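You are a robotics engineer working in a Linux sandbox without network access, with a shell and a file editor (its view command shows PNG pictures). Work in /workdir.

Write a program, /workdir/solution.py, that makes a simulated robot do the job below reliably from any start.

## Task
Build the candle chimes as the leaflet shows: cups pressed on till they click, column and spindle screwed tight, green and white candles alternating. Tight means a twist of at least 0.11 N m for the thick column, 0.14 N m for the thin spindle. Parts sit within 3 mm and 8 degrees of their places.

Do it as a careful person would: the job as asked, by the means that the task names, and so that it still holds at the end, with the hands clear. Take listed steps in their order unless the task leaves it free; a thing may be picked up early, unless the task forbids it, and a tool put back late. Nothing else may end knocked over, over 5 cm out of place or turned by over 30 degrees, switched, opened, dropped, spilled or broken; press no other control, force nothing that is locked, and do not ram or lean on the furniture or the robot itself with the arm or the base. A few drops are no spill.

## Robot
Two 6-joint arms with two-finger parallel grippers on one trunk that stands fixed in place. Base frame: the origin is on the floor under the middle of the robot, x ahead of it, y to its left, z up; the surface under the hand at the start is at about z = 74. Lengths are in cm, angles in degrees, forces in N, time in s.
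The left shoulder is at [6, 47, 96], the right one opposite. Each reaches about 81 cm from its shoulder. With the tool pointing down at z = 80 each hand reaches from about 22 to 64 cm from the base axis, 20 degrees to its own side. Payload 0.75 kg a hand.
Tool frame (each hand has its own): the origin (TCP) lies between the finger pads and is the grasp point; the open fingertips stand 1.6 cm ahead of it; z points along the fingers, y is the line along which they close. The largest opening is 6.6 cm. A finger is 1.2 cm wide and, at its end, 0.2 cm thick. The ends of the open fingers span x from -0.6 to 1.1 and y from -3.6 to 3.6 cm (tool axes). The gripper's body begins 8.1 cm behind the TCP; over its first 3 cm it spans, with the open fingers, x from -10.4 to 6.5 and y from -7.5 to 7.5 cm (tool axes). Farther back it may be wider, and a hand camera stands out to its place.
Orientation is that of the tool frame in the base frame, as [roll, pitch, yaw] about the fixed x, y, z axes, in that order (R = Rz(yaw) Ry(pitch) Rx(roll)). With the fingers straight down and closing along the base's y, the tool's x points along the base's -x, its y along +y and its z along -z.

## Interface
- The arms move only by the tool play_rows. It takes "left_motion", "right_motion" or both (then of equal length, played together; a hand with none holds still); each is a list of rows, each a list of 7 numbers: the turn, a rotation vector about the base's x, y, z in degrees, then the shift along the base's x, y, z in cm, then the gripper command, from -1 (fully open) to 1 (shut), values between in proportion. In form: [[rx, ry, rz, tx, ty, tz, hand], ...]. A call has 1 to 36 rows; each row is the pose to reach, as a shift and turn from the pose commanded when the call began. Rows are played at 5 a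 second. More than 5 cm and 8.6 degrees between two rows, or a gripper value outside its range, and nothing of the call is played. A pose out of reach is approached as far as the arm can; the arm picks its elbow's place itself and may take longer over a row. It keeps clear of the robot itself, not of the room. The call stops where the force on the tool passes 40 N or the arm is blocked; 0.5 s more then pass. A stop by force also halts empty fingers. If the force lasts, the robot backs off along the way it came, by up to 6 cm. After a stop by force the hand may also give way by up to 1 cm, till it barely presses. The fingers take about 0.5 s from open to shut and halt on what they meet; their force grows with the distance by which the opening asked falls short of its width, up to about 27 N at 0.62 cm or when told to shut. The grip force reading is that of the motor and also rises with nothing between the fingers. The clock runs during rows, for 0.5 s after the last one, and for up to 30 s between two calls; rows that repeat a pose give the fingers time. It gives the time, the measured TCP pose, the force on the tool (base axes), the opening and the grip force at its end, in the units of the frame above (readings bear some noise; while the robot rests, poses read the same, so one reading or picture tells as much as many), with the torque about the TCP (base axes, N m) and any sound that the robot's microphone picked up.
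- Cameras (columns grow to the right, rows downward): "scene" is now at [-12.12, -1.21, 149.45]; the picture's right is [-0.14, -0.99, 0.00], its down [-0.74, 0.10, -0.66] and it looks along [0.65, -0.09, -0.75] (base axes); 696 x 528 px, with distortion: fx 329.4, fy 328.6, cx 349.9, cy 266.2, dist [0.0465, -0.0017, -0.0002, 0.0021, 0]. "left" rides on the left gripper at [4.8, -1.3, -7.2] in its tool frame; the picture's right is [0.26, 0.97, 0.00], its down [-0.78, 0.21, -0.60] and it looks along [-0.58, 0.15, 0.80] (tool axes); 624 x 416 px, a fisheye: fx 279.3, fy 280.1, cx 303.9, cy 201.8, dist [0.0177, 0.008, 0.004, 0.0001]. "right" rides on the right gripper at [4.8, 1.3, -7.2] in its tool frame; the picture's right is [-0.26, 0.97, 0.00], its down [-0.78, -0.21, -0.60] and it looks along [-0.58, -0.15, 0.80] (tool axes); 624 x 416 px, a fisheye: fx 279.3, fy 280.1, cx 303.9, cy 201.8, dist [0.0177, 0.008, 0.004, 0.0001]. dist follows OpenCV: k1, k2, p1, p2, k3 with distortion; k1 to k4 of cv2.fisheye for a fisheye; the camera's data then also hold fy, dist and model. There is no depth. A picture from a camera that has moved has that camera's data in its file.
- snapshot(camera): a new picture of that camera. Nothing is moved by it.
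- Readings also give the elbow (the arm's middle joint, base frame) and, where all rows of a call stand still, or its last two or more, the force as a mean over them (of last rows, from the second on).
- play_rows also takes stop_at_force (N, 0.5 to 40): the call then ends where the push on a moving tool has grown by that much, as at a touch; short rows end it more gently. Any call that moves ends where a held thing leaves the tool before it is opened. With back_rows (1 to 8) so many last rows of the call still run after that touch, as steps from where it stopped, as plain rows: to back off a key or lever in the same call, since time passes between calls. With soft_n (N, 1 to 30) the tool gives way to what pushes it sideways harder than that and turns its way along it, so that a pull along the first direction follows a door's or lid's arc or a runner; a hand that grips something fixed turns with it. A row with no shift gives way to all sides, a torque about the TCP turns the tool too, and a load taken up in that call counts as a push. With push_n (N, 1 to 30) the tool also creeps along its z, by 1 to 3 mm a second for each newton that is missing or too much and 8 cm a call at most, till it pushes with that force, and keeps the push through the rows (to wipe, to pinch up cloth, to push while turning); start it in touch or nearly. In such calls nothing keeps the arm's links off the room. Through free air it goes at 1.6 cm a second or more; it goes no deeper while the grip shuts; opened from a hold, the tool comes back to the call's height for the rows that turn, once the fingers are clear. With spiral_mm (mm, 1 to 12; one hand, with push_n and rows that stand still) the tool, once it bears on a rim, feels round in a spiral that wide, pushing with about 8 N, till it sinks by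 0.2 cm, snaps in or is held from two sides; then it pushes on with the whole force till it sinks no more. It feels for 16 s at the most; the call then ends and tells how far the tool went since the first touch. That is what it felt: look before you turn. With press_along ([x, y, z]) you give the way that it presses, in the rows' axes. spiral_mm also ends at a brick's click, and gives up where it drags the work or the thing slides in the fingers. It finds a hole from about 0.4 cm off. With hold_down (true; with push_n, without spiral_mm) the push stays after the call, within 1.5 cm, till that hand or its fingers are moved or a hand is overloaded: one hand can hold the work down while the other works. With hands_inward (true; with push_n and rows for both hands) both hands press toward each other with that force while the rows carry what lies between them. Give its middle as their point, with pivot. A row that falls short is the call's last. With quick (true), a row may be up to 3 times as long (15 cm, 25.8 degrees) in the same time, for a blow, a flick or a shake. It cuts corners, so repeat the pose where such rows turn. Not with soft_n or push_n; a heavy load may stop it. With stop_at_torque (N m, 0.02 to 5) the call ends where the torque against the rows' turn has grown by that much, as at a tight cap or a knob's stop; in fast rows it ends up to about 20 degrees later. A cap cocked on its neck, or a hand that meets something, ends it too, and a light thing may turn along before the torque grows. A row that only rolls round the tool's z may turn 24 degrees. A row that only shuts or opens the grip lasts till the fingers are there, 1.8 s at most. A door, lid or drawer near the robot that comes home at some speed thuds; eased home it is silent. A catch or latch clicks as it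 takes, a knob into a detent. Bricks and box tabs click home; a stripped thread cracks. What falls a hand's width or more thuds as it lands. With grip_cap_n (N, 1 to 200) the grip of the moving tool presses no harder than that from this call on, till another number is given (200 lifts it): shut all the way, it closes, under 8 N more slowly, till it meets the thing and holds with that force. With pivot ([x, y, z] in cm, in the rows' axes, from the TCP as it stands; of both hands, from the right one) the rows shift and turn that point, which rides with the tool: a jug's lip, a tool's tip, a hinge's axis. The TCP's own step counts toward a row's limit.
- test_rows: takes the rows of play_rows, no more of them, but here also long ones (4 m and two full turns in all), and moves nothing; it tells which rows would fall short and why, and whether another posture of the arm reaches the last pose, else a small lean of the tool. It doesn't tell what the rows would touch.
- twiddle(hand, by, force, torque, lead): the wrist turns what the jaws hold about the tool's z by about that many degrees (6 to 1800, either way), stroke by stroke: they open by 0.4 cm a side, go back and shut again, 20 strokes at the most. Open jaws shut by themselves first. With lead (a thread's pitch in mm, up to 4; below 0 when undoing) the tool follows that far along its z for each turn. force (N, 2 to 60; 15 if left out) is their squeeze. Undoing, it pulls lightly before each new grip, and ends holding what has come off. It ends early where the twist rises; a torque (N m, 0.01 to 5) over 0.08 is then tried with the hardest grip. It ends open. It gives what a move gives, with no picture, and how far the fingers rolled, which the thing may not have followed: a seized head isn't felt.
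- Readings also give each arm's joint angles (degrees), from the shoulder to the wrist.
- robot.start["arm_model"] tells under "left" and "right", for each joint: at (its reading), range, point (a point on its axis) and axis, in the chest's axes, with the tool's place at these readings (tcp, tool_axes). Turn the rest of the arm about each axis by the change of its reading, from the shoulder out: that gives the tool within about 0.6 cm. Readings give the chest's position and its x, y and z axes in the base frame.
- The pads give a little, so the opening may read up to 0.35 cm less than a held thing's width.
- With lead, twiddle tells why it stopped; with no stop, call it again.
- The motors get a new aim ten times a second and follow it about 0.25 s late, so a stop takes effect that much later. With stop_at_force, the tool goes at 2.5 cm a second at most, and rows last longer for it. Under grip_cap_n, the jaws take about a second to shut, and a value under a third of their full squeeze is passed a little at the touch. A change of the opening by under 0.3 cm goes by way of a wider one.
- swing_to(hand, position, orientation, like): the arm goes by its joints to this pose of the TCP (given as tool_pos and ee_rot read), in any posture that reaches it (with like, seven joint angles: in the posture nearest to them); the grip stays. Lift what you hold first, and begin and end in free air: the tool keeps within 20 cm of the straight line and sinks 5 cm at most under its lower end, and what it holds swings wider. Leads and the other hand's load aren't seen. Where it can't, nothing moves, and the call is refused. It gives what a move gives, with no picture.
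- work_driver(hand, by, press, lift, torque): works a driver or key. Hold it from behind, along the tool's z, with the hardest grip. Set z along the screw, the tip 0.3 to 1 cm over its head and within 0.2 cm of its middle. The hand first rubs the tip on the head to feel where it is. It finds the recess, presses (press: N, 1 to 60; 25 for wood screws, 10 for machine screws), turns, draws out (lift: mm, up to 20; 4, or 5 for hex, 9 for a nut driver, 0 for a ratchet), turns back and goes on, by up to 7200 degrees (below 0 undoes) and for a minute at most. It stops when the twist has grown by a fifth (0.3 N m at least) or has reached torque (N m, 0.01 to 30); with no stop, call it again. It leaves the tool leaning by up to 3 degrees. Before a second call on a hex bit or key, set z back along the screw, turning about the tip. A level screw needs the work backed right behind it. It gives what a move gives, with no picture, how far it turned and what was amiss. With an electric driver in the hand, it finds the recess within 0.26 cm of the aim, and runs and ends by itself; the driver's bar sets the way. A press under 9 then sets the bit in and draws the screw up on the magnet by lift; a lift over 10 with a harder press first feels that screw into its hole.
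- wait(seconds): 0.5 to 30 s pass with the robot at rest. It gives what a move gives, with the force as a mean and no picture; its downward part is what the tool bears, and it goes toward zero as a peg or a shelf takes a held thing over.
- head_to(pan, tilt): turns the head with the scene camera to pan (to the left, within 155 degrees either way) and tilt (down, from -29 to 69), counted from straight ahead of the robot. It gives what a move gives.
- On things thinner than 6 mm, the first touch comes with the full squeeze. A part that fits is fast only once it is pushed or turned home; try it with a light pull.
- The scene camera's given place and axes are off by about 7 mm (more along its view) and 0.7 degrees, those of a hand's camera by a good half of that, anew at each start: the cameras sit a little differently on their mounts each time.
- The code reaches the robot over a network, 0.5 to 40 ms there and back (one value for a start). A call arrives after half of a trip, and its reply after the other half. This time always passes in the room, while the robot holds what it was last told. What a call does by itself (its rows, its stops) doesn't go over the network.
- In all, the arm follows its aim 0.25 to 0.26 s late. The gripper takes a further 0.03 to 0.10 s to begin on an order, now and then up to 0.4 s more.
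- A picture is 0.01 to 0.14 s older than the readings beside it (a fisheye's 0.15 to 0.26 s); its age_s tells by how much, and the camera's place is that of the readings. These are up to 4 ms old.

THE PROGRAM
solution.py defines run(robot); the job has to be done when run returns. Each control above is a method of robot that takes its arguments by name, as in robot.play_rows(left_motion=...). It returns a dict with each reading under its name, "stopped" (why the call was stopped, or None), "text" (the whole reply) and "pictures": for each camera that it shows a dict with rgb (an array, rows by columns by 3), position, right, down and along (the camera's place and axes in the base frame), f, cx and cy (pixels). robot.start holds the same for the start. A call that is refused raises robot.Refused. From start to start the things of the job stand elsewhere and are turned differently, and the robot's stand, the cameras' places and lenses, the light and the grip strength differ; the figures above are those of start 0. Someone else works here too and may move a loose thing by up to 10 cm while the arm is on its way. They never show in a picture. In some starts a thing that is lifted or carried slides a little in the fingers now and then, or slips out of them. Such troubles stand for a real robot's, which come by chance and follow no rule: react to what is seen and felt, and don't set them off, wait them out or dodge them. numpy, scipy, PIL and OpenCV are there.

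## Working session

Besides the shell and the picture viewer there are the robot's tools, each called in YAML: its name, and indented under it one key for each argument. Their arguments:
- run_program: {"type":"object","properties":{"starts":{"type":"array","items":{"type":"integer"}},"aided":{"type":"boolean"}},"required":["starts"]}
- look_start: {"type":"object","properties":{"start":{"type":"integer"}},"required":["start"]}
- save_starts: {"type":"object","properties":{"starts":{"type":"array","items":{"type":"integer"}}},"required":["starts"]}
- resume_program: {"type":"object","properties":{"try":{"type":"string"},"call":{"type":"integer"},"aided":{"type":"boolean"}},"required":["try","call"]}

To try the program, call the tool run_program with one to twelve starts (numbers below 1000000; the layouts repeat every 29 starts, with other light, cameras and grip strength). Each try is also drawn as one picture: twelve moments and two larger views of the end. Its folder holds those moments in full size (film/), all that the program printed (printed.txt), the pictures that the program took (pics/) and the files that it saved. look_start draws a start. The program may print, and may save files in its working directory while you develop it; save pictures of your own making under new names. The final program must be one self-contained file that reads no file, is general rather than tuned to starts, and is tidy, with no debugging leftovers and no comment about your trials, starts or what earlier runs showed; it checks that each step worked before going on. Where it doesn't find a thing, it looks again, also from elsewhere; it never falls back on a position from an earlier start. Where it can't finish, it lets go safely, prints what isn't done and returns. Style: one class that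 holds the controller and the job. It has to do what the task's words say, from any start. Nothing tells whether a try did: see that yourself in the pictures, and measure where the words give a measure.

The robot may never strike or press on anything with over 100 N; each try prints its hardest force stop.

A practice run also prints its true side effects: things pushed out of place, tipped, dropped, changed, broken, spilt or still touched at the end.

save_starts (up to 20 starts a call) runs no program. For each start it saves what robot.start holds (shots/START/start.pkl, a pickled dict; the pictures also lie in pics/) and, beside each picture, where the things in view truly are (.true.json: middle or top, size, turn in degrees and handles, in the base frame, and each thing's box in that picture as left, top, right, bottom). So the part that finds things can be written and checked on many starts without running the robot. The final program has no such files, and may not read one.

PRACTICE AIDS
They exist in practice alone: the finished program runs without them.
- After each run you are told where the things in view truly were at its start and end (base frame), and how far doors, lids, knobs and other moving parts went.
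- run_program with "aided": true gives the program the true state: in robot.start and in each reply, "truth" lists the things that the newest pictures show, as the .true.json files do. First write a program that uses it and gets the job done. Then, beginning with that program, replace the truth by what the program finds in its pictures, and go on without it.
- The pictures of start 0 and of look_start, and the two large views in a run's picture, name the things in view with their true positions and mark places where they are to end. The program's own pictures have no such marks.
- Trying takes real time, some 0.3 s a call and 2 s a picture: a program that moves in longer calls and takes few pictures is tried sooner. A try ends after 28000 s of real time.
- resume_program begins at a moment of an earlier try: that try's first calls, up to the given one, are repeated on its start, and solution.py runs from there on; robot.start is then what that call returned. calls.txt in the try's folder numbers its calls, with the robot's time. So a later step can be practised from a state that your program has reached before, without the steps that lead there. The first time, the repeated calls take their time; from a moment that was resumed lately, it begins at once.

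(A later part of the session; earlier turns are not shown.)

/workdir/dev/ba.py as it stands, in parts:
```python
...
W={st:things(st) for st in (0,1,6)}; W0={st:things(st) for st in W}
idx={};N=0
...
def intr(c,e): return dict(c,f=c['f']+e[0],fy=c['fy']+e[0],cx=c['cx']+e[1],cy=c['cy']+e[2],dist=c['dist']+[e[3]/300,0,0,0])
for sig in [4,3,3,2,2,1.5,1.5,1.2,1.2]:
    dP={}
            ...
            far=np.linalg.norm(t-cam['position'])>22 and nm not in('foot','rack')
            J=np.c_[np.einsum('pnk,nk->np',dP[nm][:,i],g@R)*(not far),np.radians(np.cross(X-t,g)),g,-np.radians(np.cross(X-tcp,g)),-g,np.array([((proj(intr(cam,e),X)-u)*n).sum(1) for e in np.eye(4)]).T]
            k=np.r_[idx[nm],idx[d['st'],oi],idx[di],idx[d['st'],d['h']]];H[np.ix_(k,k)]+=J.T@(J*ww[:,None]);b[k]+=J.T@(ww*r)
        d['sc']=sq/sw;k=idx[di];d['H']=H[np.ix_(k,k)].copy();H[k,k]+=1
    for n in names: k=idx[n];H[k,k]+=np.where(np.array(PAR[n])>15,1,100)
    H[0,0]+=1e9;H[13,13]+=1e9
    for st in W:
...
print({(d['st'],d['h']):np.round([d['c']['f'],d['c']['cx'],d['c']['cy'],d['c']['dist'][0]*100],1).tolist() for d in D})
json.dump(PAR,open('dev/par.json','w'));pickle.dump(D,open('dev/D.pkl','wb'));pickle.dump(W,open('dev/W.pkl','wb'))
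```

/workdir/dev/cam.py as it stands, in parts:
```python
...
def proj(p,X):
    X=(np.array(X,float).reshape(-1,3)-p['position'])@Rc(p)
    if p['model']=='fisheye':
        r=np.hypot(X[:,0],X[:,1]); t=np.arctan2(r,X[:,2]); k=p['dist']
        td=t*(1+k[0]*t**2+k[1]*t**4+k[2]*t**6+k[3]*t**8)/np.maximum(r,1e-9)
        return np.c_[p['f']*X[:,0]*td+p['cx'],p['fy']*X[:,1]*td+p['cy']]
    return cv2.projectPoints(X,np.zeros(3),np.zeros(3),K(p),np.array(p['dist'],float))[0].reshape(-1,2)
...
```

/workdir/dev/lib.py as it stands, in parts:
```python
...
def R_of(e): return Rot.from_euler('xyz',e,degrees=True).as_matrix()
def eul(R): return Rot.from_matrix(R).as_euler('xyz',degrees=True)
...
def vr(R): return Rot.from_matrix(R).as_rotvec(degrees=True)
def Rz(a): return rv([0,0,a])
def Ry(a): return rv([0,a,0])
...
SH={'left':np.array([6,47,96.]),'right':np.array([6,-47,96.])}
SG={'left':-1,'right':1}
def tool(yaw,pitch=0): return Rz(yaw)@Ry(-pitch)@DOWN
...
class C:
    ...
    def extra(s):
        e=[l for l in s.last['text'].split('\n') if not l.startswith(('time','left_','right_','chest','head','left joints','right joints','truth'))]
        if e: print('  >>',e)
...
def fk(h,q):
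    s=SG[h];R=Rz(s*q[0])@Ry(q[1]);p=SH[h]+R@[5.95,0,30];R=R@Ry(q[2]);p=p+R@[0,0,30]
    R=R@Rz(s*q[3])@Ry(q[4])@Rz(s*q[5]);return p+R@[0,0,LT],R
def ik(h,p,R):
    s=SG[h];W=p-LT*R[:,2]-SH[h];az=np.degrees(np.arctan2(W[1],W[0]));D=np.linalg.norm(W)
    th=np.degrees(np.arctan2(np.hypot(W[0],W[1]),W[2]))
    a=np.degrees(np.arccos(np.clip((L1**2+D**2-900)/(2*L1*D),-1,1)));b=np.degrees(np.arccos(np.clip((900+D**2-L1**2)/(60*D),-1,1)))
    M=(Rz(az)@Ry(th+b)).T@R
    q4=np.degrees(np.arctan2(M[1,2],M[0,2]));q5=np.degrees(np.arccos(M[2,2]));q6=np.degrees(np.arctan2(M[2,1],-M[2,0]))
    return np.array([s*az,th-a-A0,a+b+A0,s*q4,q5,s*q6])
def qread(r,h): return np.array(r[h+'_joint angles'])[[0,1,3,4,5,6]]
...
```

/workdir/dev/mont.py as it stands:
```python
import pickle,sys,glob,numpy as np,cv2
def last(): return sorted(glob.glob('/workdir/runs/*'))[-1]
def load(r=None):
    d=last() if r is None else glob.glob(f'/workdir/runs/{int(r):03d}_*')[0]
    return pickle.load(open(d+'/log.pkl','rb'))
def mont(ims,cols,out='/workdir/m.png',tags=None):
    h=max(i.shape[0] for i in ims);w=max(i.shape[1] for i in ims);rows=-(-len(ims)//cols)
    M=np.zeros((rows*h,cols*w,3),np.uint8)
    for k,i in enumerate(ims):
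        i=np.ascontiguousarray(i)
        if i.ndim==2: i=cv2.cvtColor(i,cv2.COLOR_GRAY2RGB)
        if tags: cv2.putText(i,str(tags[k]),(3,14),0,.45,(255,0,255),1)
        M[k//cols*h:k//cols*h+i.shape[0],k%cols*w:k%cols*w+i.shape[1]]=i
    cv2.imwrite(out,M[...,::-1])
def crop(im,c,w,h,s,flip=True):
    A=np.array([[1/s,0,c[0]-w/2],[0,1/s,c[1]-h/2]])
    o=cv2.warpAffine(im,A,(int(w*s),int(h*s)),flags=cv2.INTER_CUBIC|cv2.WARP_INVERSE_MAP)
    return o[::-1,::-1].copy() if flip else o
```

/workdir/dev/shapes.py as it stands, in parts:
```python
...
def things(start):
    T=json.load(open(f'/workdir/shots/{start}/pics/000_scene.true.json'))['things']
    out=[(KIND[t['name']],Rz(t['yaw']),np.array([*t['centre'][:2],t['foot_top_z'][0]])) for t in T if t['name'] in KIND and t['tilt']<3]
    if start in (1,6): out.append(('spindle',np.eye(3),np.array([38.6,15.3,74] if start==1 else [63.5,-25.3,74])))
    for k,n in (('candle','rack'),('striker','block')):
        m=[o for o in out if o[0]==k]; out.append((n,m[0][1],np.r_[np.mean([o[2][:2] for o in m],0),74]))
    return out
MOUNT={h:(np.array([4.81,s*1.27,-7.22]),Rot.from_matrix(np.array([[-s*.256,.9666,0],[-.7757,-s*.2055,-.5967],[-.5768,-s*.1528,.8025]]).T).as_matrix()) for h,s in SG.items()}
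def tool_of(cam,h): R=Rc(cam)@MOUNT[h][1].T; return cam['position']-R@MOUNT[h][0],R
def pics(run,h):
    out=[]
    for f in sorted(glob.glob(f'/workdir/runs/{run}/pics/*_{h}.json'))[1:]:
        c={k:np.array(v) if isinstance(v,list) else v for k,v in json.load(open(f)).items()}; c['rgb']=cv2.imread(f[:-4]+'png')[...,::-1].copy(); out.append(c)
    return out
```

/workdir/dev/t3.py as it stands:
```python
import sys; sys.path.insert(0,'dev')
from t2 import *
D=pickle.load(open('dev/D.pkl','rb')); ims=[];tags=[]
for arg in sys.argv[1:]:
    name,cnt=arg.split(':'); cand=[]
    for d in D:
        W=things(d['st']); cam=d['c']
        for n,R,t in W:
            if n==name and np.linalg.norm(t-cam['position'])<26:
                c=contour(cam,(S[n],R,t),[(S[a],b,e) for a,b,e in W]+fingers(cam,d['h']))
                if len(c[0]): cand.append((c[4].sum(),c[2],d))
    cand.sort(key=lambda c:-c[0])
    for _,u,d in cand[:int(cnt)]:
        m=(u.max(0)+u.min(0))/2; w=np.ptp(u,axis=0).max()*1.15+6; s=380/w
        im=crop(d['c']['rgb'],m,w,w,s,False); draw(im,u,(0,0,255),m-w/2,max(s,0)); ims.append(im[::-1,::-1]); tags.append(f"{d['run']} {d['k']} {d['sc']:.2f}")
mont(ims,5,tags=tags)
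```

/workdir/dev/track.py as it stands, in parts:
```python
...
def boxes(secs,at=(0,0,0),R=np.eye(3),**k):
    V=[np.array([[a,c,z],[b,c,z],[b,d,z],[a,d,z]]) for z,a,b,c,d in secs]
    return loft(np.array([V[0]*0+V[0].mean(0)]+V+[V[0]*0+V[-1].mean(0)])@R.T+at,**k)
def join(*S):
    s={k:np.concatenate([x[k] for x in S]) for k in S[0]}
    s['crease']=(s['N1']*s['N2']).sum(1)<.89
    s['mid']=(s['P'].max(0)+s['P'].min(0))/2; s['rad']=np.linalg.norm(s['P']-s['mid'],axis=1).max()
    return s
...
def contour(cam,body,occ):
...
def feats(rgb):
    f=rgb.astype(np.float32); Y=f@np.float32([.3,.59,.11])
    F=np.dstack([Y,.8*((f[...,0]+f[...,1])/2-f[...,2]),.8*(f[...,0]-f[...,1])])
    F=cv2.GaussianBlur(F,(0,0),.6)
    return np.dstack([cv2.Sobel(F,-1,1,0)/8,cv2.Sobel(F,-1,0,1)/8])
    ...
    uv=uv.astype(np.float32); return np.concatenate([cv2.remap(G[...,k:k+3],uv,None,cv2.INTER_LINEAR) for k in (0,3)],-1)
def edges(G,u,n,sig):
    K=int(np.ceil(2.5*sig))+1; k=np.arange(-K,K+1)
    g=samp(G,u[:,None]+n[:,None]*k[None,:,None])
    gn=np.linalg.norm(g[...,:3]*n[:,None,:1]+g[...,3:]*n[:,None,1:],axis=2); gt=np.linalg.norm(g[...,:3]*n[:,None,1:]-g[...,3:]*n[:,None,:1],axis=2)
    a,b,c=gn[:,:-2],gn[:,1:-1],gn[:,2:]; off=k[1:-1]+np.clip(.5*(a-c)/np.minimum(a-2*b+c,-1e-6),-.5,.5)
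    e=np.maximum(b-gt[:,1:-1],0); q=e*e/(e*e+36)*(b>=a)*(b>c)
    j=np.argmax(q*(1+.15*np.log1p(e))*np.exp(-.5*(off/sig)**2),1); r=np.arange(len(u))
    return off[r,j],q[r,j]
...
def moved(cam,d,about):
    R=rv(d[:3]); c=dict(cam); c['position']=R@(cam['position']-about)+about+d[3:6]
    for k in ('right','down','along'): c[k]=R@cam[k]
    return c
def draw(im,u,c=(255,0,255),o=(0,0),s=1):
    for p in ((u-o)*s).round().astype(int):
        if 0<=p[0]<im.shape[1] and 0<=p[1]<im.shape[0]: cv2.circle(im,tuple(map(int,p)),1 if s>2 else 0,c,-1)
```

```bash
cd /workdir; export OMP_NUM_THREADS=1; python3 - <<'EOF'
import json
s=open('dev/track.py').read()
s=s.replace("def edges(G,u,n,sig):","""def gaps(u,n):
    d=u[None]-u[:,None]; a=(d*n[:,None]).sum(2); near=((d*d).sum(2)-a*a<9)&(abs(n@n.T)>.85)
    return np.where(near&(a<-.7),a,-99).max(1),np.where(near&(a>.7),a,99).min(1)
def edges(G,u,n,sig,gap=None):""").replace("    j=np.argmax(q*","    if gap is not None: q=q*(off>gap[0][:,None]/2)*(off<gap[1][:,None]/2)*np.where(np.minimum(-gap[0],gap[1])<2.8,np.where(gap[1]>20,.5,0),1)[:,None]\n    j=np.argmax(q*")
open('dev/track.py','w').write(s)
s=open('dev/ba.py').read().replace("edges(G,u,n,sig)","edges(G,u,n,sig,gaps(u,n))").replace("*1.3\n","*1.1\n").replace("for sig in [4,3,3,2,2,1.5,1.5,1.2,1.2]:","for itn,sig in enumerate([3,3,2,2,2,1.5,1.5,1.5,1.2,1.2,1.2,1.2]):").replace(">15,1,100)",">15,1,300)*(1e6 if itn<3 else 1)")
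s=s.replace("    H[0,0]+=1e9","    for n,ks in dict(cup=[8,2],column=[16],spindle=[9],candle=[3],fan=[1],bar=[0],bell=[9],foot=[9]).items(): H[idx[n][ks],idx[n][ks]]+=1e9\n    H[0,0]+=1e9")
open('dev/ba.py','w').write(s)
P=json.load(open('dev/par.json'))
P.update(foot=[8,.35,7.7,.5,1.6,.8,1.2,1.35,.26,2.2,5.22,.24,1.45,0],cup=[.93,.7,1.45,1.1,1.25,1.05,2.55,1.1,2.8,.8],bell=[1.7,1.42,1.5,.9,2.,.33,2.25,2.5,.19,2.7],column=[1.15,1.,.65,1.65,1.02,2.5,1.08,3.4,1.,4.5,.6,5.7,1.1,5.9,6.2,.28,7.6],spindle=[1.1,1.85,.37,2.5,6.,.8,6.3,.25,8.3,8.6],candle=[.6,5.5,.12,6.2],striker=[.18,6.05,.6,6.3,.62,.62,7.5,8.45,.25],fan=[.89,3.4,.27,7.05,.55,0,.9,.4,.55,.17,22,.75,5.15,1.4,5.85,.6],bar=[5.4,.9,.3,4.5,.26,1.7,.37],rack=[9.1,1.6,1.9],block=[4.95,2,3.45])
json.dump(P,open('dev/par.json','w'))
s=open('dev/t3.py').read().replace("W=things(d['st'])","W=WW[d['st']]").replace("ims=[];","WW=pickle.load(open('dev/W.pkl','rb')); ims=[];"); open('dev/t3.py','w').write(s)
EOF
python3 dev/ba.py | tail -14; python3 dev/t3.py foot:1 cup:1 bell:2 column:1 spindle:1 striker:1 fan:2 bar:1
```

```text
1.2 0.5209229760573848
1.2 0.5208625130880126
foot [ 8.    0.52  7.8   0.73  1.6   0.78  1.22  1.37  0.27  2.2   5.23  0.24  1.54 -0.  ]
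cup [0.92 0.72 1.45 1.25 1.27 1.07 2.58 1.08 2.8  0.79]
bell [1.72 1.46 1.48 0.87 1.96 0.3  2.25 2.44 0.2  2.7 ]
column [1.13 1.06 0.66 1.69 1.06 2.5  1.05 3.4  1.05 4.53 0.61 5.67 1.1  5.88 6.19 0.29 7.6 ]
spindle [1.09 1.97 0.38 2.59 6.09 0.8  6.39 0.25 8.38 8.6 ]
candle [0.59 5.61 0.21 6.2 ]
striker [0.18 6.19 0.59 6.36 0.61 0.62 7.54 8.43 0.26]
fan [ 0.88  3.4   0.27  6.83  0.68  0.05  0.89  0.38  0.23  0.19 22.17  0.77  5.13  1.4   5.85  0.59]
bar [5.4  0.89 0.51 4.5  0.27 1.71 0.38]
rack [9.1  1.6  1.87]
block [4.98 1.99 3.45]
{(0, 'right'): [279.8, 303.3, 201.7, 1.7], (1, 'left'): [279.7, 302.6, 201.1, 1.7], (6, 'left'): [279.6, 302.7, 201.4, 1.7], (1, 'right'): [279.5, 303.2, 201.9, 1.7], (6, 'right'): [279.3, 304.1, 201.8, 1.8], (0, 'left'): [279.0, 303.7, 203.8, 2.0]}
```

View /workdir/m.png

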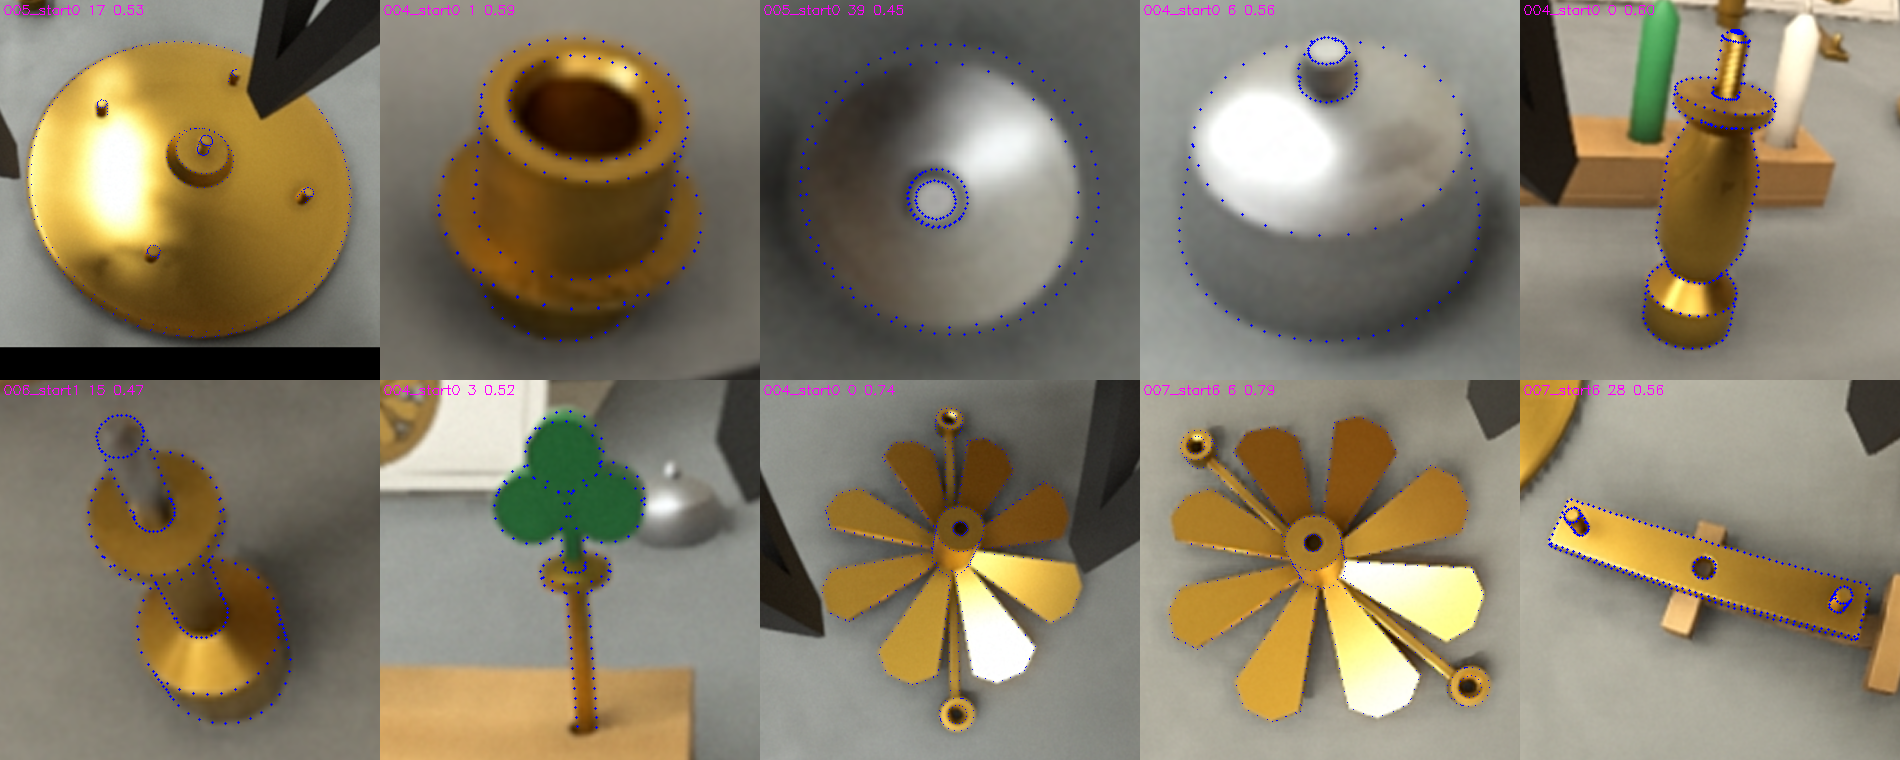

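```bash
cd /workdir; export OMP_NUM_THREADS=1; cat > dev/t4.py <<'EOF'
import sys; sys.path.insert(0,'dev')
from shapes import *
from scipy.optimize import least_squares
D=pickle.load(open('dev/D.pkl','rb'))
def frames(h,q,dl=np.zeros(3)):
    s=SG[h];p=SH[h].copy();R=np.eye(3);O=[];A=[]
    for ax,a,t in zip([[0,0,s],[0,1,0],[0,1,0],[0,0,s],[0,1,0],[0,0,s]],q,[[0,0,0],[5.95,0,30+dl[0]],[0,0,20+dl[1]],[0,0,10],[0,0,10.47],[0,0,9.505]]):
        O.append(p);A.append(R@ax);R=R@rv(np.array(ax)*a);p=p+R@t
    return np.array(O+[p]),np.array(A),R
def grav(h,q):
    O,A,R=frames(h,q); m=[0,.8,.35,.4,.15,.6]; C=[O[0],O[1]*.3+O[2]*.7,(O[2]+O[3])/2,(O[3]+O[4])/2,(O[4]+O[5])/2,O[5]]
    return np.array([sum(m[k]*np.cross(C[k]-O[j],[0,0,-.0981])@A[j] for k in range(j,6)) for j in range(6)])
if __name__=='__main__':
  for run in ['005_start0','006_start1','006_start6','007_start1','007_start6']:
    E=[d for d in D if d['run']==run]; h=E[0]['h']
    Q=np.array([ik(h,*tool_of(d['c0'],h)) for d in E]); T=[tool_of(d['c'],h) for d in E]
    Qs={'cam':Q}
    if h=='right':
        L=[l for l in pickle.load(open(f'runs/{run}/log.pkl','rb')) if l['cam']==h]
        Qs['read']=np.array([ik(h,np.array(L[d['k']]['read'][h+'_tool_pos']),R_of(L[d['k']]['read'][h+'_ee_rot'])) for d in E])
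        err=Qs['read']-np.array([ik(h,*L[d['k']]['cmd'][h]) for d in E])
    Gv=np.array([grav(h,q) for q in Q])
    Ws=[np.linalg.cholesky(np.linalg.inv(np.linalg.inv(d['H'])*10+np.diag([.08]*3+[.04]*3)**2)).T for d in E]
    for src,Q in Qs.items():
      for terms in ['','g','l','s','b','gls']+(['e'] if run[2]=='7' else []):
        if src=='cam' and h=='right' and terms: continue
        sd=np.r_[[4]*6,[.5]*3,[.4]*3,[.5 if 'g' in terms else 1e-4]*6,[.5 if 'l' in terms else 1e-4]*2,[1 if 's' in terms else 1e-4]*6,[.5 if 'b' in terms else 1e-4]*6,[1 if 'e' in terms else 1e-4]*6]; fr=sd>1e-3
        def res(y,raw=False):
            o=[];x=np.zeros(len(sd));x[fr]=y
            for i,(q,g,(p,R),W) in enumerate(zip(Q,Gv,T,Ws)):
                O,A,B=frames(h,q+x[:6]+x[12:18]*g+x[20:26]*(q-Q.mean(0))/100+(x[32:38]*err[i] if 'e' in terms else 0),x[18:20]); a=O[-1]+B@x[6:9]; B=B@rv(x[9:12]); Z=rv(x[29:32]); a=Z@(a-SH[h])+SH[h]+x[26:29]; e=np.r_[vr(R@(Z@B).T),p-a]; o.append(e if raw else W@e)
            return np.array(o) if raw else np.r_[np.ravel(o),y/sd[fr]]
        r=least_squares(res,np.zeros(fr.sum()),loss='soft_l1',f_scale=2,max_nfev=8); e=res(r.x,True)
        print(run,src,terms,'%.0f'%r.cost,np.median(abs(e),0)*1.5,r.x if not terms else r.x[12:] if len(terms)==1 else '')
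EOF
python3 dev/t4.py
```

```text
005_start0 cam  156 [0.14 0.18 0.16 0.05 0.19 0.06] [ 1.78 -1.01  1.76 -1.91 -4.45  0.07 -0.1   0.23  0.13  0.02  0.04  0.  ]
005_start0 read  169 [0.14 0.21 0.16 0.06 0.18 0.06] [ 1.87 -1.14  1.97 -1.91 -4.57  0.19 -0.09  0.23  0.11  0.01  0.09  0.  ]
005_start0 read g 119 [0.16 0.11 0.08 0.03 0.16 0.05] [-0.    0.11 -0.04  1.43 -0.48  0.  ]
005_start0 read l 118 [0.09 0.12 0.11 0.06 0.14 0.06] [-0.26 -0.19]
005_start0 read s 162 [0.35 0.28 0.26 0.08 0.19 0.05] [ 0.67  0.88 -0.41 -1.79  0.18 -0.17]
005_start0 read b 117 [0.08 0.16 0.14 0.08 0.07 0.07] [-0.91 -0.12 -0.85 -0.03 -0.03  0.48]
005_start0 read gls 203 [0.21 0.26 0.1  0.12 0.14 0.06] 
006_start1 cam  74 [0.2  0.69 0.08 0.11 0.06 0.14] [-0.94 -0.26 -0.24  2.52  1.42 -2.97  0.24 -0.56 -0.18  0.29 -0.14 -0.13]
006_start1 cam g 71 [0.18 0.63 0.07 0.11 0.08 0.13] [ 0.   -0.06  0.12 -0.01 -0.26  0.  ]
006_start1 cam l 71 [0.15 0.71 0.07 0.13 0.06 0.1 ] [-0.14  0.06]
006_start1 cam s 70 [0.15 0.63 0.09 0.12 0.07 0.12] [ 0.12 -0.6  -0.19  0.03  0.18 -0.1 ]
006_start1 cam b 46 [0.07 0.13 0.04 0.03 0.02 0.05] [ 0.17  0.23  0.29 -0.34  0.33  0.01]
006_start1 cam gls 67 [0.15 0.61 0.09 0.11 0.06 0.13] 
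006_start6 cam  142 [0.34 0.39 0.13 0.18 0.16 0.07] [-1.13  0.29 -0.18  1.86  1.56 -1.39 -0.92  0.15  0.28 -0.36 -0.04  0.76]
006_start6 cam g 341 [0.73 2.33 0.58 0.66 0.15 0.09] [-0.   -0.04  0.33 -0.   -0.04  0.  ]
006_start6 cam l 128 [0.12 0.16 0.13 0.11 0.16 0.06] [0.03 0.26]
006_start6 cam s 115 [0.21 0.26 0.11 0.13 0.14 0.08] [-0.6   0.2   0.95 -0.03  0.87 -0.11]
006_start6 cam b 82 [0.22 0.13 0.09 0.07 0.06 0.09] [ 0.87  0.25  0.25 -0.43  0.02  0.2 ]
006_start6 cam gls 327 [0.74 2.27 0.53 0.61 0.16 0.11] 
007_start1 cam  29 [0.08 0.17 0.04 0.07 0.03 0.06] [ 0.51 -0.09  0.12 -1.33  0.01 -3.05 -0.31 -0.04  0.12  0.14 -0.14 -1.21]
007_start1 read  40 [0.1  0.15 0.06 0.06 0.05 0.05] [ 0.39 -0.02  0.06 -1.3  -0.08 -2.28 -0.28 -0.04  0.03  0.12 -0.16 -2.  ]
007_start1 read g 80 [0.14 0.26 0.14 0.06 0.06 0.08] [ 0.   -0.01 -0.02  0.   -0.01  0.  ]
007_start1 read l 34 [0.09 0.12 0.08 0.05 0.05 0.05] [-0.01  0.11]
007_start1 read s 35 [0.1  0.1  0.09 0.05 0.04 0.06] [-0.2  -0.11  0.04 -0.   -0.01 -0.1 ]
007_start1 read b 27 [0.1  0.09 0.04 0.03 0.04 0.06] [ 0.12  0.04  0.11  0.01 -0.09  0.17]
007_start1 read gls 95 [0.11 0.38 0.14 0.06 0.09 0.1 ] 
007_start1 read e 38 [0.1  0.15 0.07 0.06 0.05 0.06] [ 0.01 -0.02 -0.07 -0.17 -0.1   0.02]
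007_start6 cam  343 [0.34 0.14 0.17 0.11 0.31 0.08] [-2.18  0.45 -0.37  4.6   0.99 -1.23 -0.32 -0.55  0.39 -0.02 -0.19 -0.01]
007_start6 read  287 [0.26 0.2  0.14 0.09 0.27 0.07] [-2.11  0.39 -0.33  4.64  1.09 -1.23 -0.27 -0.53  0.38  0.01 -0.26 -0.01]
007_start6 read g 952 [2.18 1.21 1.34 0.28 0.43 0.17] [-0.   -0.02  0.18  0.    0.08  0.  ]
007_start6 read l 276 [0.24 0.16 0.12 0.06 0.26 0.08] [-0.18  0.19]
007_start6 read s 231 [0.27 0.28 0.11 0.15 0.2  0.09] [-0.82 -0.74 -0.08 -0.1   0.6  -0.12]
007_start6 read b 63 [0.18 0.17 0.1  0.07 0.06 0.06] [ 0.71 -0.36 -0.14  0.39 -0.74 -0.63]
007_start6 read gls 805 [2.08 1.24 1.   0.29 0.37 0.13] 
007_start6 read e 264 [0.18 0.27 0.15 0.09 0.25 0.07] [-0.17 -0.13 -0.09 -1.53 -0.39 -0.1 ]
```

```bash
cd /workdir; cat > solution.py <<'EOF'
import sys; sys.path.insert(0,'/workdir/dev')
from lib import *
def run(robot):
    c=C(robot); rng=np.random.default_rng(0); T=[]; H=('left','right'); Q={}
    def play(seq,tag):
        a={}
        for h in H:
            p0,R0=fk(h,Q[h]); a[h+'_motion']=[list(vr(R@R0.T))+list(p-p0)+[-1] for p,R in [fk(h,q) for q in seq]]; Q[h]=seq[-1]
        c.last=robot.play_rows(**a); c.extra(); T.append((tag,seq[-1],{k:v for k,v in c.last.items() if k not in('pictures','text','truth')}))
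    def post(r,z,pitch,yaw,az): return ik('right',SH['right']*[1,1,0]+Rz(az)@[r,0,z],Rz(az)@Ry(-pitch)@tool(yaw))
    q=post(35,95,0,0,10)
    for h in H:
        p,R=fk(h,q); robot.swing_to(hand=h,position=list(p),orientation=list(eul(R))); Q[h]=q
    for a in [(25,88,0,20,5),(33,102,0,-30,20),(42,88,0,40,10),(50,100,0,0,25),(56,88,0,-40,15),(66,88,25,0,5)]:
        q1=post(*a); play([q+(q1-q)*t for t in np.linspace(0,1,17)[1:]]+[q1],'big'); q=q1
        for d,n in [(3.5,3),(.5,1),(.15,1),(.15,1),(-4.5,4),(-.5,1),(-.15,1),(-.15,1)]:
            q1=q+d*np.array([1,1,-1,1,1,1]); play([q+(q1-q)*t for t in np.linspace(0,1,n+1)[1:]],d); q=q1
    pickle.dump(T,open('T.pkl','wb'))
EOF
```

```text
(no output)
```

run_program:
  starts: [5,19]

```text
start 5: the program ran to its end; ended at 68 s after 56 calls; force stops 0; side effects: none; picture: runs/008_start5/film.png
truly, at the start (base frame, cm): chimes foot middle [56.6, -8.0, 75.1], turned 6.0 degrees; green chime candle middle [59.2, 24.0, 77.6], turned -67.0 degrees; white chime candle middle [61.2, 19.4, 77.6], turned -67.0 degrees; green chime candle middle [63.2, 14.8, 77.6], turned -67.0 degrees; white chime candle middle [65.2, 10.2, 77.6], turned -67.0 degrees; bell bar middle [44.0, -21.1, 75.8], turned -78.0 degrees; bell middle [29.4, -18.1, 75.3], turned 15.0 degrees; bell middle [42.6, -4.3, 75.3], turned 88.0 degrees; fan wheel middle [50.1, -45.9, 75.7], turned 60.0 degrees; clover striker middle [63.6, -21.3, 79.0], turned -107.0 degrees; clover striker middle [61.8, -27.2, 79.0], turned -107.0 degrees; candle cup middle [35.7, 17.0, 75.4], turned 129.0 degrees; candle cup middle [38.5, 26.0, 75.4], turned -13.0 degrees; candle cup middle [34.6, -24.2, 75.4], turned -18.0 degrees; candle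 cup middle [53.9, 33.7, 75.4], turned 15.0 degrees; thick column middle [29.4, 27.2, 77.8], turned 154.0 degrees
truly, at the end (base frame, cm): chimes foot middle [56.6, -8.0, 75.1], turned 6.0 degrees; green chime candle middle [59.2, 24.0, 77.6], turned -67.0 degrees; white chime candle middle [61.2, 19.4, 77.6], turned -67.0 degrees; green chime candle middle [63.2, 14.8, 77.6], turned -67.0 degrees; white chime candle middle [65.2, 10.2, 77.6], turned -67.0 degrees; bell bar middle [44.0, -21.1, 75.8], turned -78.0 degrees; bell middle [29.4, -18.1, 75.3], turned 15.0 degrees; bell middle [42.6, -4.3, 75.3], turned 88.0 degrees; fan wheel middle [50.1, -45.9, 75.7], turned 60.0 degrees; clover striker middle [63.6, -21.3, 79.0], turned -107.0 degrees; clover striker middle [61.8, -27.2, 79.0], turned -107.0 degrees; candle cup middle [35.7, 17.0, 75.4], turned 129.0 degrees; candle cup middle [38.5, 26.0, 75.4], turned -13.0 degrees; candle cup middle [34.6, -24.2, 75.4], turned -18.0 degrees; candle cup middle [53.9, 33.7, 75.4], turned 15.0 degrees; thick column middle [29.4, 27.2, 77.8], turned 154.0 degrees

start 19: the program ran to its end; ended at 68 s after 56 calls; force stops 0; side effects: none; picture: runs/008_start19/film.png
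truly, at the start (base frame, cm): chimes foot middle [57.3, -4.1, 75.1], turned -87.0 degrees; green chime candle middle [67.8, 27.2, 77.6], turned -119.0 degrees; white chime candle middle [65.4, 22.8, 77.6], turned -119.0 degrees; green chime candle middle [63.0, 18.4, 77.6], turned -119.0 degrees; white chime candle middle [60.6, 14.0, 77.6], turned -119.0 degrees; bell bar middle [45.3, -44.6, 74.9], turned 33.0 degrees; bell middle [36.4, -31.7, 75.3], turned 128.0 degrees; bell middle [37.4, -20.6, 75.3], turned 93.0 degrees; fan wheel middle [59.4, -46.7, 75.7], turned 94.0 degrees; clover striker middle [59.7, -23.5, 79.0], turned -66.0 degrees; clover striker middle [62.1, -29.1, 79.0], turned -66.0 degrees; candle cup middle [62.9, 36.8, 75.4], turned 166.0 degrees; candle cup middle [35.9, 17.6, 75.4], turned 116.0 degrees; candle cup middle [44.0, 4.5, 75.4], turned 179.0 degrees; candle cup middle [52.0, 13.1, 75.4], turned -35.0 degrees; thick column middle [51.0, 20.8, 77.8], turned 166.0 degrees
truly, at the end (base frame, cm): chimes foot middle [57.3, -4.1, 75.1], turned -87.0 degrees; green chime candle middle [67.8, 27.2, 77.6], turned -119.0 degrees; white chime candle middle [65.4, 22.8, 77.6], turned -119.0 degrees; green chime candle middle [63.0, 18.4, 77.6], turned -119.0 degrees; white chime candle middle [60.6, 14.0, 77.6], turned -119.0 degrees; bell bar middle [45.3, -44.6, 74.9], turned 33.0 degrees; bell middle [36.4, -31.7, 75.3], turned 128.0 degrees; bell middle [37.4, -20.6, 75.3], turned 93.0 degrees; fan wheel middle [59.4, -46.7, 75.7], turned 94.0 degrees; clover striker middle [59.7, -23.5, 79.0], turned -66.0 degrees; clover striker middle [62.1, -29.1, 79.0], turned -66.0 degrees; candle cup middle [62.9, 36.8, 75.4], turned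 166.0 degrees; candle cup middle [35.9, 17.6, 75.4], turned 116.0 degrees; candle cup middle [44.0, 4.5, 75.4], turned 179.0 degrees; candle cup middle [52.0, 13.1, 75.4], turned -35.0 degrees; thick column middle [51.0, 20.8, 77.8], turned 166.0 degrees
```

```bash
cd /workdir; cat > dev/t5.py <<'EOF'
import sys; sys.path.insert(0,'dev')
from t4 import *
for run in sorted(glob.glob('runs/008*')):
  T=pickle.load(open(run+'/T.pkl','rb'))
  for h in SG:
    E=[];G=[];TAU=[];tags=[]
    for tag,qc,r in T:
        q=ik(h,np.array(r[h+'_tool_pos']),R_of(r[h+'_ee_rot'])); O,A,R=frames(h,q)
        E.append(q-qc);G.append(grav(h,q));TAU.append(np.cross(A,(O[-1]-O[:6])/100)@r[h+'_force']+A@r[h+'_ft_torque']);tags.append(0 if tag=='big' else tag)
    E,G,TAU,tags=map(np.array,(E,G,TAU,tags))
    if h=='right' and run.endswith('5'):
        for i in list(range(0,9))+list(range(18,27))+list(range(45,54)): print(tags[i],E[i],G[i,[1,2,4]],TAU[i])
    print(run,h)
    for j in range(6):
        A=np.c_[E[:,j],G[:,j]*(j in(1,2,4))]; k=np.linalg.lstsq(A,TAU[:,j],rcond=1e-4)[0]; o=[]
        for m in (tags>0,tags<0):
            B=np.c_[np.ones(m.sum()),G[m,j]*(j in(1,2,4))]; c=np.linalg.lstsq(B,E[m,j],rcond=1e-4)[0]; o+=[c,(E[m,j]-B@c).std().round(2)]
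        print(' ',j,k,(TAU[:,j]-A@k).std().round(2),*o)
EOF
python3 dev/t5.py
```

```text
runs/008_start19 left
  0 [0.94 0.  ] 0.25 [-0.09  0.  ] 0.08 [0.12 0.  ] 0.1
  1 [-1.    0.27] 0.76 [-0.34  0.08] 0.14 [0.64 0.25] 0.11
  2 [ 6.69 -0.73] 1.84 [-0.08  0.31] 0.23 [-0.56  0.13] 0.22
  3 [0.6 0. ] 0.19 [-0.26  0.  ] 0.15 [0.15 0.  ] 0.14
  4 [-5.51  2.11] 2.02 [-0.37  0.16] 0.19 [0.33 0.23] 0.18
  5 [0.11 0.  ] 0.04 [-0.08  0.  ] 0.15 [0.11 0.  ] 0.2
runs/008_start19 right
  0 [0.75 0.  ] 0.28 [-0.14  0.  ] 0.1 [0.22 0.  ] 0.08
  1 [-1.09  0.29] 0.79 [-0.42  0.08] 0.13 [0.57 0.27] 0.12
  2 [ 7.59 -0.82] 1.95 [0.14 0.24] 0.22 [ 0.21 -0.1 ] 0.19
  3 [0.81 0.  ] 0.17 [-0.23  0.  ] 0.17 [0.12 0.  ] 0.12
  4 [-9.09  8.45] 2.06 [-0.27  0.41] 0.15 [0.21 1.58] 0.14
  5 [0.1 0. ] 0.04 [-0.14  0.  ] 0.21 [0.15 0.  ] 0.16
runs/008_start5 left
  0 [0.55 0.  ] 0.27 [-0.12  0.  ] 0.09 [0.22 0.  ] 0.13
  1 [-0.8   0.23] 0.94 [-0.39  0.1 ] 0.22 [0.75 0.23] 0.22
  2 [ 4.6  -0.44] 3.29 [ 1.11 -0.14] 0.43 [-2.38  0.75] 0.36
  3 [0.79 0.  ] 0.14 [-0.22  0.  ] 0.14 [0.24 0.  ] 0.11
  4 [-3.8   3.69] 2.57 [-0.23  2.02] 0.22 [0.21 0.49] 0.29
  5 [0.16 0.  ] 0.03 [-0.25  0.  ] 0.13 [0.23 0.  ] 0.12
0.0 [ 0.25  1.41 -0.38 -0.05  0.55  0.18] [ 3.16  2.71 -0.02] [ 0.25 -0.43 -4.03  0.07 -2.06 -0.04]
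3.5 [-0.16 -0.25  0.57 -0.2   0.36 -0.32] [ 3.35  2.71 -0.05] [-0.11  0.67  3.68 -0.31  1.72 -0.05]
0.5 [-0.1  -0.19  0.59 -0.16  0.27 -0.14] [ 3.4   2.7  -0.06] [-0.18  1.24  4.36 -0.39  1.79 -0.06]
0.15 [-0.13 -0.13  0.63 -0.25  0.23 -0.2 ] [ 3.42  2.7  -0.06] [-0.2   0.79  3.45 -0.42  1.85 -0.08]
0.15 [-0.1  -0.08  0.71 -0.11 -0.02 -0.04] [ 3.44  2.69 -0.06] [ 0.15  1.08  4.09 -0.24  1.76 -0.08]
-4.5 [ 0.25  1.27 -0.16 -0.12  0.38  0.45] [ 3.12  2.71 -0.02] [ 0.1  -0.41 -3.82  0.17 -1.97  0.06]
-0.5 [ 0.1   1.46 -0.15 -0.15  0.    0.13] [ 3.09  2.72 -0.01] [ 0.41 -0.56 -3.86  0.28 -1.92  0.06]
-0.15 [-0.05  1.43 -0.19  0.04  0.12 -0.04] [ 3.07  2.72 -0.01] [ 0.15  0.12 -2.99  0.18 -1.92  0.07]
-0.15 [-0.02  1.62 -0.4   0.19  0.29 -0.01] [ 3.08  2.72 -0.01] [ 0.16 -0.19 -2.78  0.25 -1.43  0.11]
0.0 [ 0.3   0.22  0.79 -0.04  0.13  0.43] [ 6.24  3.06 -0.01] [0.09 1.11 4.62 0.01 2.88 0.  ]
3.5 [-0.1   0.27  0.55 -0.23  0.01 -0.11] [ 6.53  3.03 -0.05] [-0.    1.48  4.95 -0.25  2.6  -0.06]
0.5 [-0.04  0.39  0.42 -0.21  0.12  0.15] [ 6.58  3.02 -0.06] [ 0.09  1.51  5.03 -0.24  2.64 -0.07]
0.15 [-0.03  0.31  0.46 -0.35  0.    0.15] [ 6.58  3.02 -0.06] [-0.42  0.31  3.05 -0.39  1.91 -0.05]
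0.15 [-0.1   0.31  0.57 -0.31 -0.14  0.01] [ 6.59  3.02 -0.06] [ 0.25  0.61  3.81 -0.15  2.18 -0.05]
-4.5 [ 0.15  2.1  -0.41  0.26  0.77  0.14] [ 6.36  3.03 -0.03] [ 0.12 -0.51 -4.92  0.19 -2.94  0.06]
-0.5 [ 0.23  1.92 -0.17  0.33  0.39  0.02] [ 6.31  3.03 -0.02] [ 0.42  0.12 -4.23  0.24 -2.72  0.03]
-0.15 [ 0.04  2.04 -0.31  0.47  0.56 -0.17] [ 6.3   3.03 -0.02] [ 0.49  0.27 -3.03  0.31 -2.    0.08]
-0.15 [ 0.14  2.13 -0.37 -0.05  0.43  0.06] [ 6.3   3.04 -0.01] [ 0.1  -0.16 -4.02  0.04 -2.45 -0.01]
0.0 [ 0.15  0.68  0.62 -0.21  0.4   0.52] [9.41 3.78 0.27] [-0.17  2.96  6.09 -0.05  5.02  0.02]
3.5 [-0.18  0.6   0.65 -0.29 -0.12 -0.24] [9.52 3.75 0.24] [ 0.3   3.03  6.01 -0.12  4.98 -0.06]
0.5 [-0.31  0.39  0.89  0.07 -0.26 -0.37] [9.53 3.74 0.24] [-0.06  0.78  2.89 -0.17  2.8  -0.07]
0.15 [-0.21  0.2   1.25 -0.06 -0.61 -0.31] [9.52 3.74 0.24] [-0.86 -1.67 -0.95 -0.2  -0.1  -0.  ]
0.15 [-0.19  0.64  0.57 -0.16  0.05 -0.14] [9.54 3.74 0.23] [ 0.02  3.49  6.36 -0.2   5.18 -0.04]
-4.5 [ 0.09  3.23 -0.07  0.17  0.34  0.02] [9.48 3.75 0.26] [ 0.28 -1.7  -5.52  0.16 -4.84  0.06]
-0.5 [0.15 3.02 0.23 0.07 0.15 0.15] [9.45 3.75 0.26] [ 0.47 -1.18 -4.53  0.21 -4.05  0.1 ]
-0.15 [ 0.07  2.73  0.6   0.21 -0.09  0.09] [9.44 3.76 0.27] [ 0.64 -1.76 -5.99  0.24 -5.19  0.07]
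-0.15 [ 0.13  2.76  0.56 -0.17 -0.05  0.16] [9.43 3.76 0.27] [ 0.01 -2.17 -6.44  0.07 -5.42  0.07]
runs/008_start5 right
  0 [0.76 0.  ] 0.26 [-0.12  0.  ] 0.07 [0.16 0.  ] 0.1
  1 [-0.99  0.24] 0.99 [-0.38  0.08] 0.17 [0.64 0.24] 0.15
  2 [ 6.65 -0.81] 2.83 [-0.67  0.47] 0.31 [-1.74  0.51] 0.19
  3 [0.81 0.  ] 0.16 [-0.22  0.  ] 0.12 [0.12 0.  ] 0.16
  4 [-5.16 -3.64] 2.77 [-0.17 -0.27] 0.27 [ 0.25 -0.63] 0.18
  5 [0.1 0. ] 0.04 [-0.16  0.  ] 0.17 [0.19 0.  ] 0.18
```

```bash
cd /workdir; cat > dev/t6.py <<'EOF'
import sys; sys.path.insert(0,'dev')
from t4 import *
h='right'
L=[l for l in pickle.load(open(f'runs/007_start1/log.pkl','rb')) if l['cam']==h]
a=[]
for l in L:
    r=l['read'];p=np.array(r[h+'_tool_pos']);R=R_of(r[h+'_ee_rot']);f=fk(h,qread(r,h));c=tool_of(l['pic'],h)
    a.append(np.r_[f[0]-p,vr(f[1]@R.T),c[0]-p,vr(c[1]@R.T)])
a=np.array(a);print(a.std(0));print(a[:10,6:9].tolist() if 0 else a[:10,6:9].T)
T=pickle.load(open('runs/008_start5/T.pkl','rb'))
for i in list(range(18,27))+list(range(36,54)):
    tag,qc,r=T[i];p,R=fk(h,qc);Z=Rz(-qc[0]);print(tag,Z@(np.array(r[h+'_tool_pos'])-p),Z@vr(R_of(r[h+'_ee_rot'])@R.T),qread(r,h)-qread(T[i-1][2],h))
EOF
python3 dev/t6.py
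```

```text
[0.02 0.03 0.03 0.05 0.05 0.05 0.02 0.02 0.02 0.03 0.03 0.03]
[[ 0.08  0.1   0.09  0.09  0.08  0.09  0.09  0.08  0.06  0.05]
 [-0.03 -0.01 -0.04 -0.03 -0.05 -0.05 -0.06 -0.05 -0.08 -0.06]
 [ 0.01  0.01  0.03  0.04  0.05  0.04  0.03  0.06  0.03  0.05]]
big [-0.55  0.21 -0.52] [-0.04  1.14 -0.11] [ -8.9  23.9  -4.4   0.6 -19.2 -69. ]
3.5 [-0.38 -0.14 -0.44] [-0.19  0.83  0.13] [ 3.1  3.6 -3.8  3.4  3.3  3. ]
0.5 [-0.36 -0.1  -0.47] [-0.19  0.94 -0.08] [ 0.6  0.6 -0.6  0.4  0.7  0.8]
0.15 [-0.33 -0.13 -0.43] [-0.32  0.79 -0.02] [ 0.1  0.1 -0.1  0.1  0.   0.1]
0.15 [-0.34 -0.17 -0.49] [-0.28  0.74  0.04] [0.1 0.1 0.  0.1 0.  0. ]
-4.5 [-0.34  0.19 -1.34] [ 0.22  2.47 -0.12] [-4.2 -2.7  3.5 -3.8 -3.6 -4.4]
-0.5 [-0.32  0.27 -1.32] [0.28 2.14 0.04] [-0.5 -0.6  0.6 -0.5 -0.8 -0.6]
-0.15 [-0.31  0.17 -1.34] [ 0.41  2.29 -0.03] [-0.3 -0.1  0.1  0.  -0.1 -0.4]
-0.15 [-0.24  0.09 -1.38] [-0.05  2.19  0.1 ] [-0.1  0.   0.  -0.7 -0.2  0.2]
big [-0.43  0.12 -0.82] [-0.12  1.27  0.41] [-9.1 16.9 -9.6  0.7 -7.9 40.5]
3.5 [-0.48 -0.29 -0.8 ] [-0.26  1.03  0.21] [ 3.2  3.2 -2.7  3.3  2.8  3.4]
0.5 [-0.48 -0.16 -0.88] [-0.02  1.22  0.15] [ 0.5  0.6 -0.7  0.8  0.7  0.5]
0.15 [-0.44 -0.14 -0.79] [-0.02  1.06  0.15] [ 0.2  0.1 -0.1  0.1  0.1  0.2]
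0.15 [-0.44 -0.12 -0.76] [-0.15  0.9   0.16] [ 0.2  0.  -0.1  0.   0.   0.2]
-4.5 [-0.55  0.18 -2.77] [ 0.09  3.03 -0.2 ] [-4.3 -1.6  3.  -4.1 -3.8 -3.9]
-0.5 [-0.53  0.13 -2.88] [ 0.25  3.   -0.28] [-0.6 -0.5  0.7 -0.4 -0.7 -0.5]
-0.15 [-0.51  0.23 -2.93] [0.32 3.07 0.09] [ 0.   0.   0.  -0.1  0.  -0.6]
-0.15 [-0.52  0.18 -2.96] [-0.04  3.24  0.16] [-0.1 -0.1  0.  -0.5  0.   0. ]
big [-0.46  0.11 -1.25] [ 0.   1.7 -0.3] [ -9.    4.4  -7.7   0.7 -22.2 -38.5]
3.5 [-0.32 -0.29 -1.1 ] [-0.37  1.12  0.07] [ 3.1  3.5 -3.6  3.5  3.1  2.8]
0.5 [-0.32 -0.33 -0.99] [-0.06  1.    0.01] [ 0.4  0.2 -0.1  0.8  0.2  0.3]
0.15 [-0.31 -0.26 -0.96] [-0.17  0.83  0.04] [ 0.3  0.1  0.   0.  -0.1  0.3]
0.15 [-0.36 -0.26 -1.11] [-0.21  1.25 -0.03] [ 0.1  0.6 -0.8  0.1  0.9  0.2]
-4.5 [-0.63  0.16 -3.71] [0.18 3.5  0.05] [-4.2 -2.   4.  -4.2 -4.3 -4.2]
-0.5 [-0.63  0.19 -3.63] [0.12 3.39 0.01] [-0.5 -0.7  0.8 -0.5 -0.7 -0.5]
-0.15 [-0.64  0.14 -3.52] [ 0.25  3.24 -0.04] [-0.2 -0.4  0.4  0.  -0.3 -0.2]
-0.15 [-0.64  0.1  -3.53] [-0.1   3.27  0.  ] [-0.1 -0.1  0.1 -0.6 -0.2 -0.1]
```

```bash
cd /workdir; export OMP_NUM_THREADS=1; cat > dev/t7.py <<'EOF'
import sys; sys.path.insert(0,'dev')
import track
from shapes import *
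from mont import *
P=np.array([[-8,-1.3,2.25,.77,2.55],[-6.1,-1.3,2.25,.77,2.55],[-5.4,-1.2,2.7,.74,2.55],[-4.6,-1.05,2.6,.7,2.55],[-3.85,-.9,2.1,.65,2.4],[-1,-.3,1.55,.3,1.2],[1.5,.15,1.1,0,.15]]);P0=P.copy()
def mk(P,s): return join(boxes([(z,a,b,c,d) if s>0 else (z,a,b,-d,-c) for z,a,b,c,d in P],step=.15))
V=[]
for st in range(29):
    s=pickle.load(open(f'shots/{st}/start.pkl','rb'))
    for h in SG: V.append(((st,h),s['pictures'][h],6.59,1))
for run,st,h in [('006_start1',1,'left'),('006_start6',6,'left'),('007_start1',1,'right'),('007_start6',6,'right')]:
    for c,o in zip(pics(run,h),[6.59,4.99,3.3,1.7,0]): V.append(((st,h),c,o,4))
M={v[0]:np.zeros(6) for v in V}
def camof(k,c):
    p,R=MOUNT[k[1]]; return moved(dict(c,position=p,right=R[:,0],down=R[:,1],along=R[:,2]),M[k],p)
for itn,sig in enumerate([12,12,10,8,8,6,6,5,4,4,3,3,2,2,2,1.5,1.5]):
    S={};dP={}
    for s in (1,-1):
        rec=[]; track.COUNTS=lambda c:(rec.append(c),c)[1]; S[s]=mk(P,s); track.COUNTS=lambda c:rec[0]; S[s]['crease'][:]=False
        dP[s]=np.array([(mk(P+e.reshape(P.shape)*.001,s)['P']-S[s]['P'])*1000 for e in np.eye(P.size)])
    keys=list(M);N=P.size+6*len(keys);H=np.zeros((N,N));b=np.zeros(N);sc=[];ims=[]
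    for k,c,o,wt in V:
        cam=camof(k,c);G=feats(np.minimum(c['rgb'].max(2),110)[...,None].repeat(3,2));B=[(S[s],np.eye(3),np.array([0,s*o/2,0])) for s in (1,-1)];im=c['rgb'].copy()
        for s,body in zip((1,-1),B):
            i,X,u,n,w=contour(cam,body,B);r,q=edges(G,u,n,sig);ww=wt*w*q/(1+(r/(.6*sig))**2)*np.where(X[:,2]>-3.8,1,.1);sc.append((w*q*(abs(r)<1.5)).sum()/w.sum());draw(im,u)
            g=np.array([((proj(cam,X+e*.001)-u)*n).sum(1)*1000 for e in np.eye(3)]).T
            J=np.c_[np.einsum('pnk,nk->np',dP[s][:,i],g),-np.radians(np.cross(X-cam['position'],g)),-g];kk=np.r_[np.arange(P.size),P.size+6*keys.index(k)+np.arange(6)]
            H[np.ix_(kk,kk)]+=J.T@(J*ww[:,None])/sig**2;b[kk]+=J.T@(ww*r)/sig**2
        ims.append(im)
    pr=np.r_[[30 if itn>3 else 1e6]*P.size,np.tile(1/np.array([.25]*3+[.25]*3)**2*2,len(keys))];x0=np.r_[(P-P0).ravel(),np.ravel(list(M.values()))]
    x=np.linalg.solve(H+np.diag(pr),b-pr*x0);P+=x[:P.size].reshape(P.shape)
    for j,k in enumerate(keys): M[k]+=x[P.size+6*j:][:6]
print(np.mean(sc),np.min(sc));print(P.round(2).tolist());A=np.array(list(M.values()));print(A.mean(0),A.std(0),abs(A).max(0))
for k in [(0,'right'),(1,'left'),(6,'left'),(1,'right'),(6,'right')]: print(k,M[k])
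mont([ims[i] for i in (3,-2,-8)],3)
for st in (0,23,28):
    c=pickle.load(open(f'shots/{st}/start.pkl','rb'))['pictures']['scene'];ys=np.array([-20,0,20]);xs=np.arange(10,30,.1)
    for y in ys:
        u=proj(c,np.c_[xs,xs*0+y,xs*0+83.3]).astype(np.float32);v=cv2.remap(c['rgb'],u[None],None,1)[0].mean(1);print(xs[np.diff(v).argmax()].round(1),end=' ')
EOF
python3 dev/t7.py
```

```text
0.6394311187303523 0.1577464899476076
[[-8.01, -1.43, 2.09, 0.63, 2.5], [-6.24, -1.67, 2.05, 0.71, 2.53], [-5.42, -1.36, 2.87, 0.58, 2.51], [-4.77, -1.21, 2.78, 0.57, 2.51], [-4.05, -1.95, 2.05, 0.52, 2.44], [-0.9, -0.86, 1.42, 0.22, 1.08], [1.43, -0.06, 0.93, 0.0, 0.12]]
[-0.07  0.    0.03  0.05  0.06  0.01] [0.13 0.11 0.21 0.29 0.23 0.32] [0.58 0.45 0.67 0.67 0.56 0.86]
(0, 'right') [-0.05 -0.07 -0.13 -0.01  0.2  -0.01]
(1, 'left') [ 0.09 -0.03 -0.07  0.27 -0.53 -0.37]
(6, 'left') [-0.58 -0.45  0.15 -0.57  0.04  0.59]
(1, 'right') [-0.28 -0.17  0.04 -0.13 -0.11 -0.06]
(6, 'right') [-0.03 -0.06 -0.08 -0.1  -0.56  0.49]
18.9 28.2 18.3 20.4 18.7 18.4 17.4 17.4 17.2 
```

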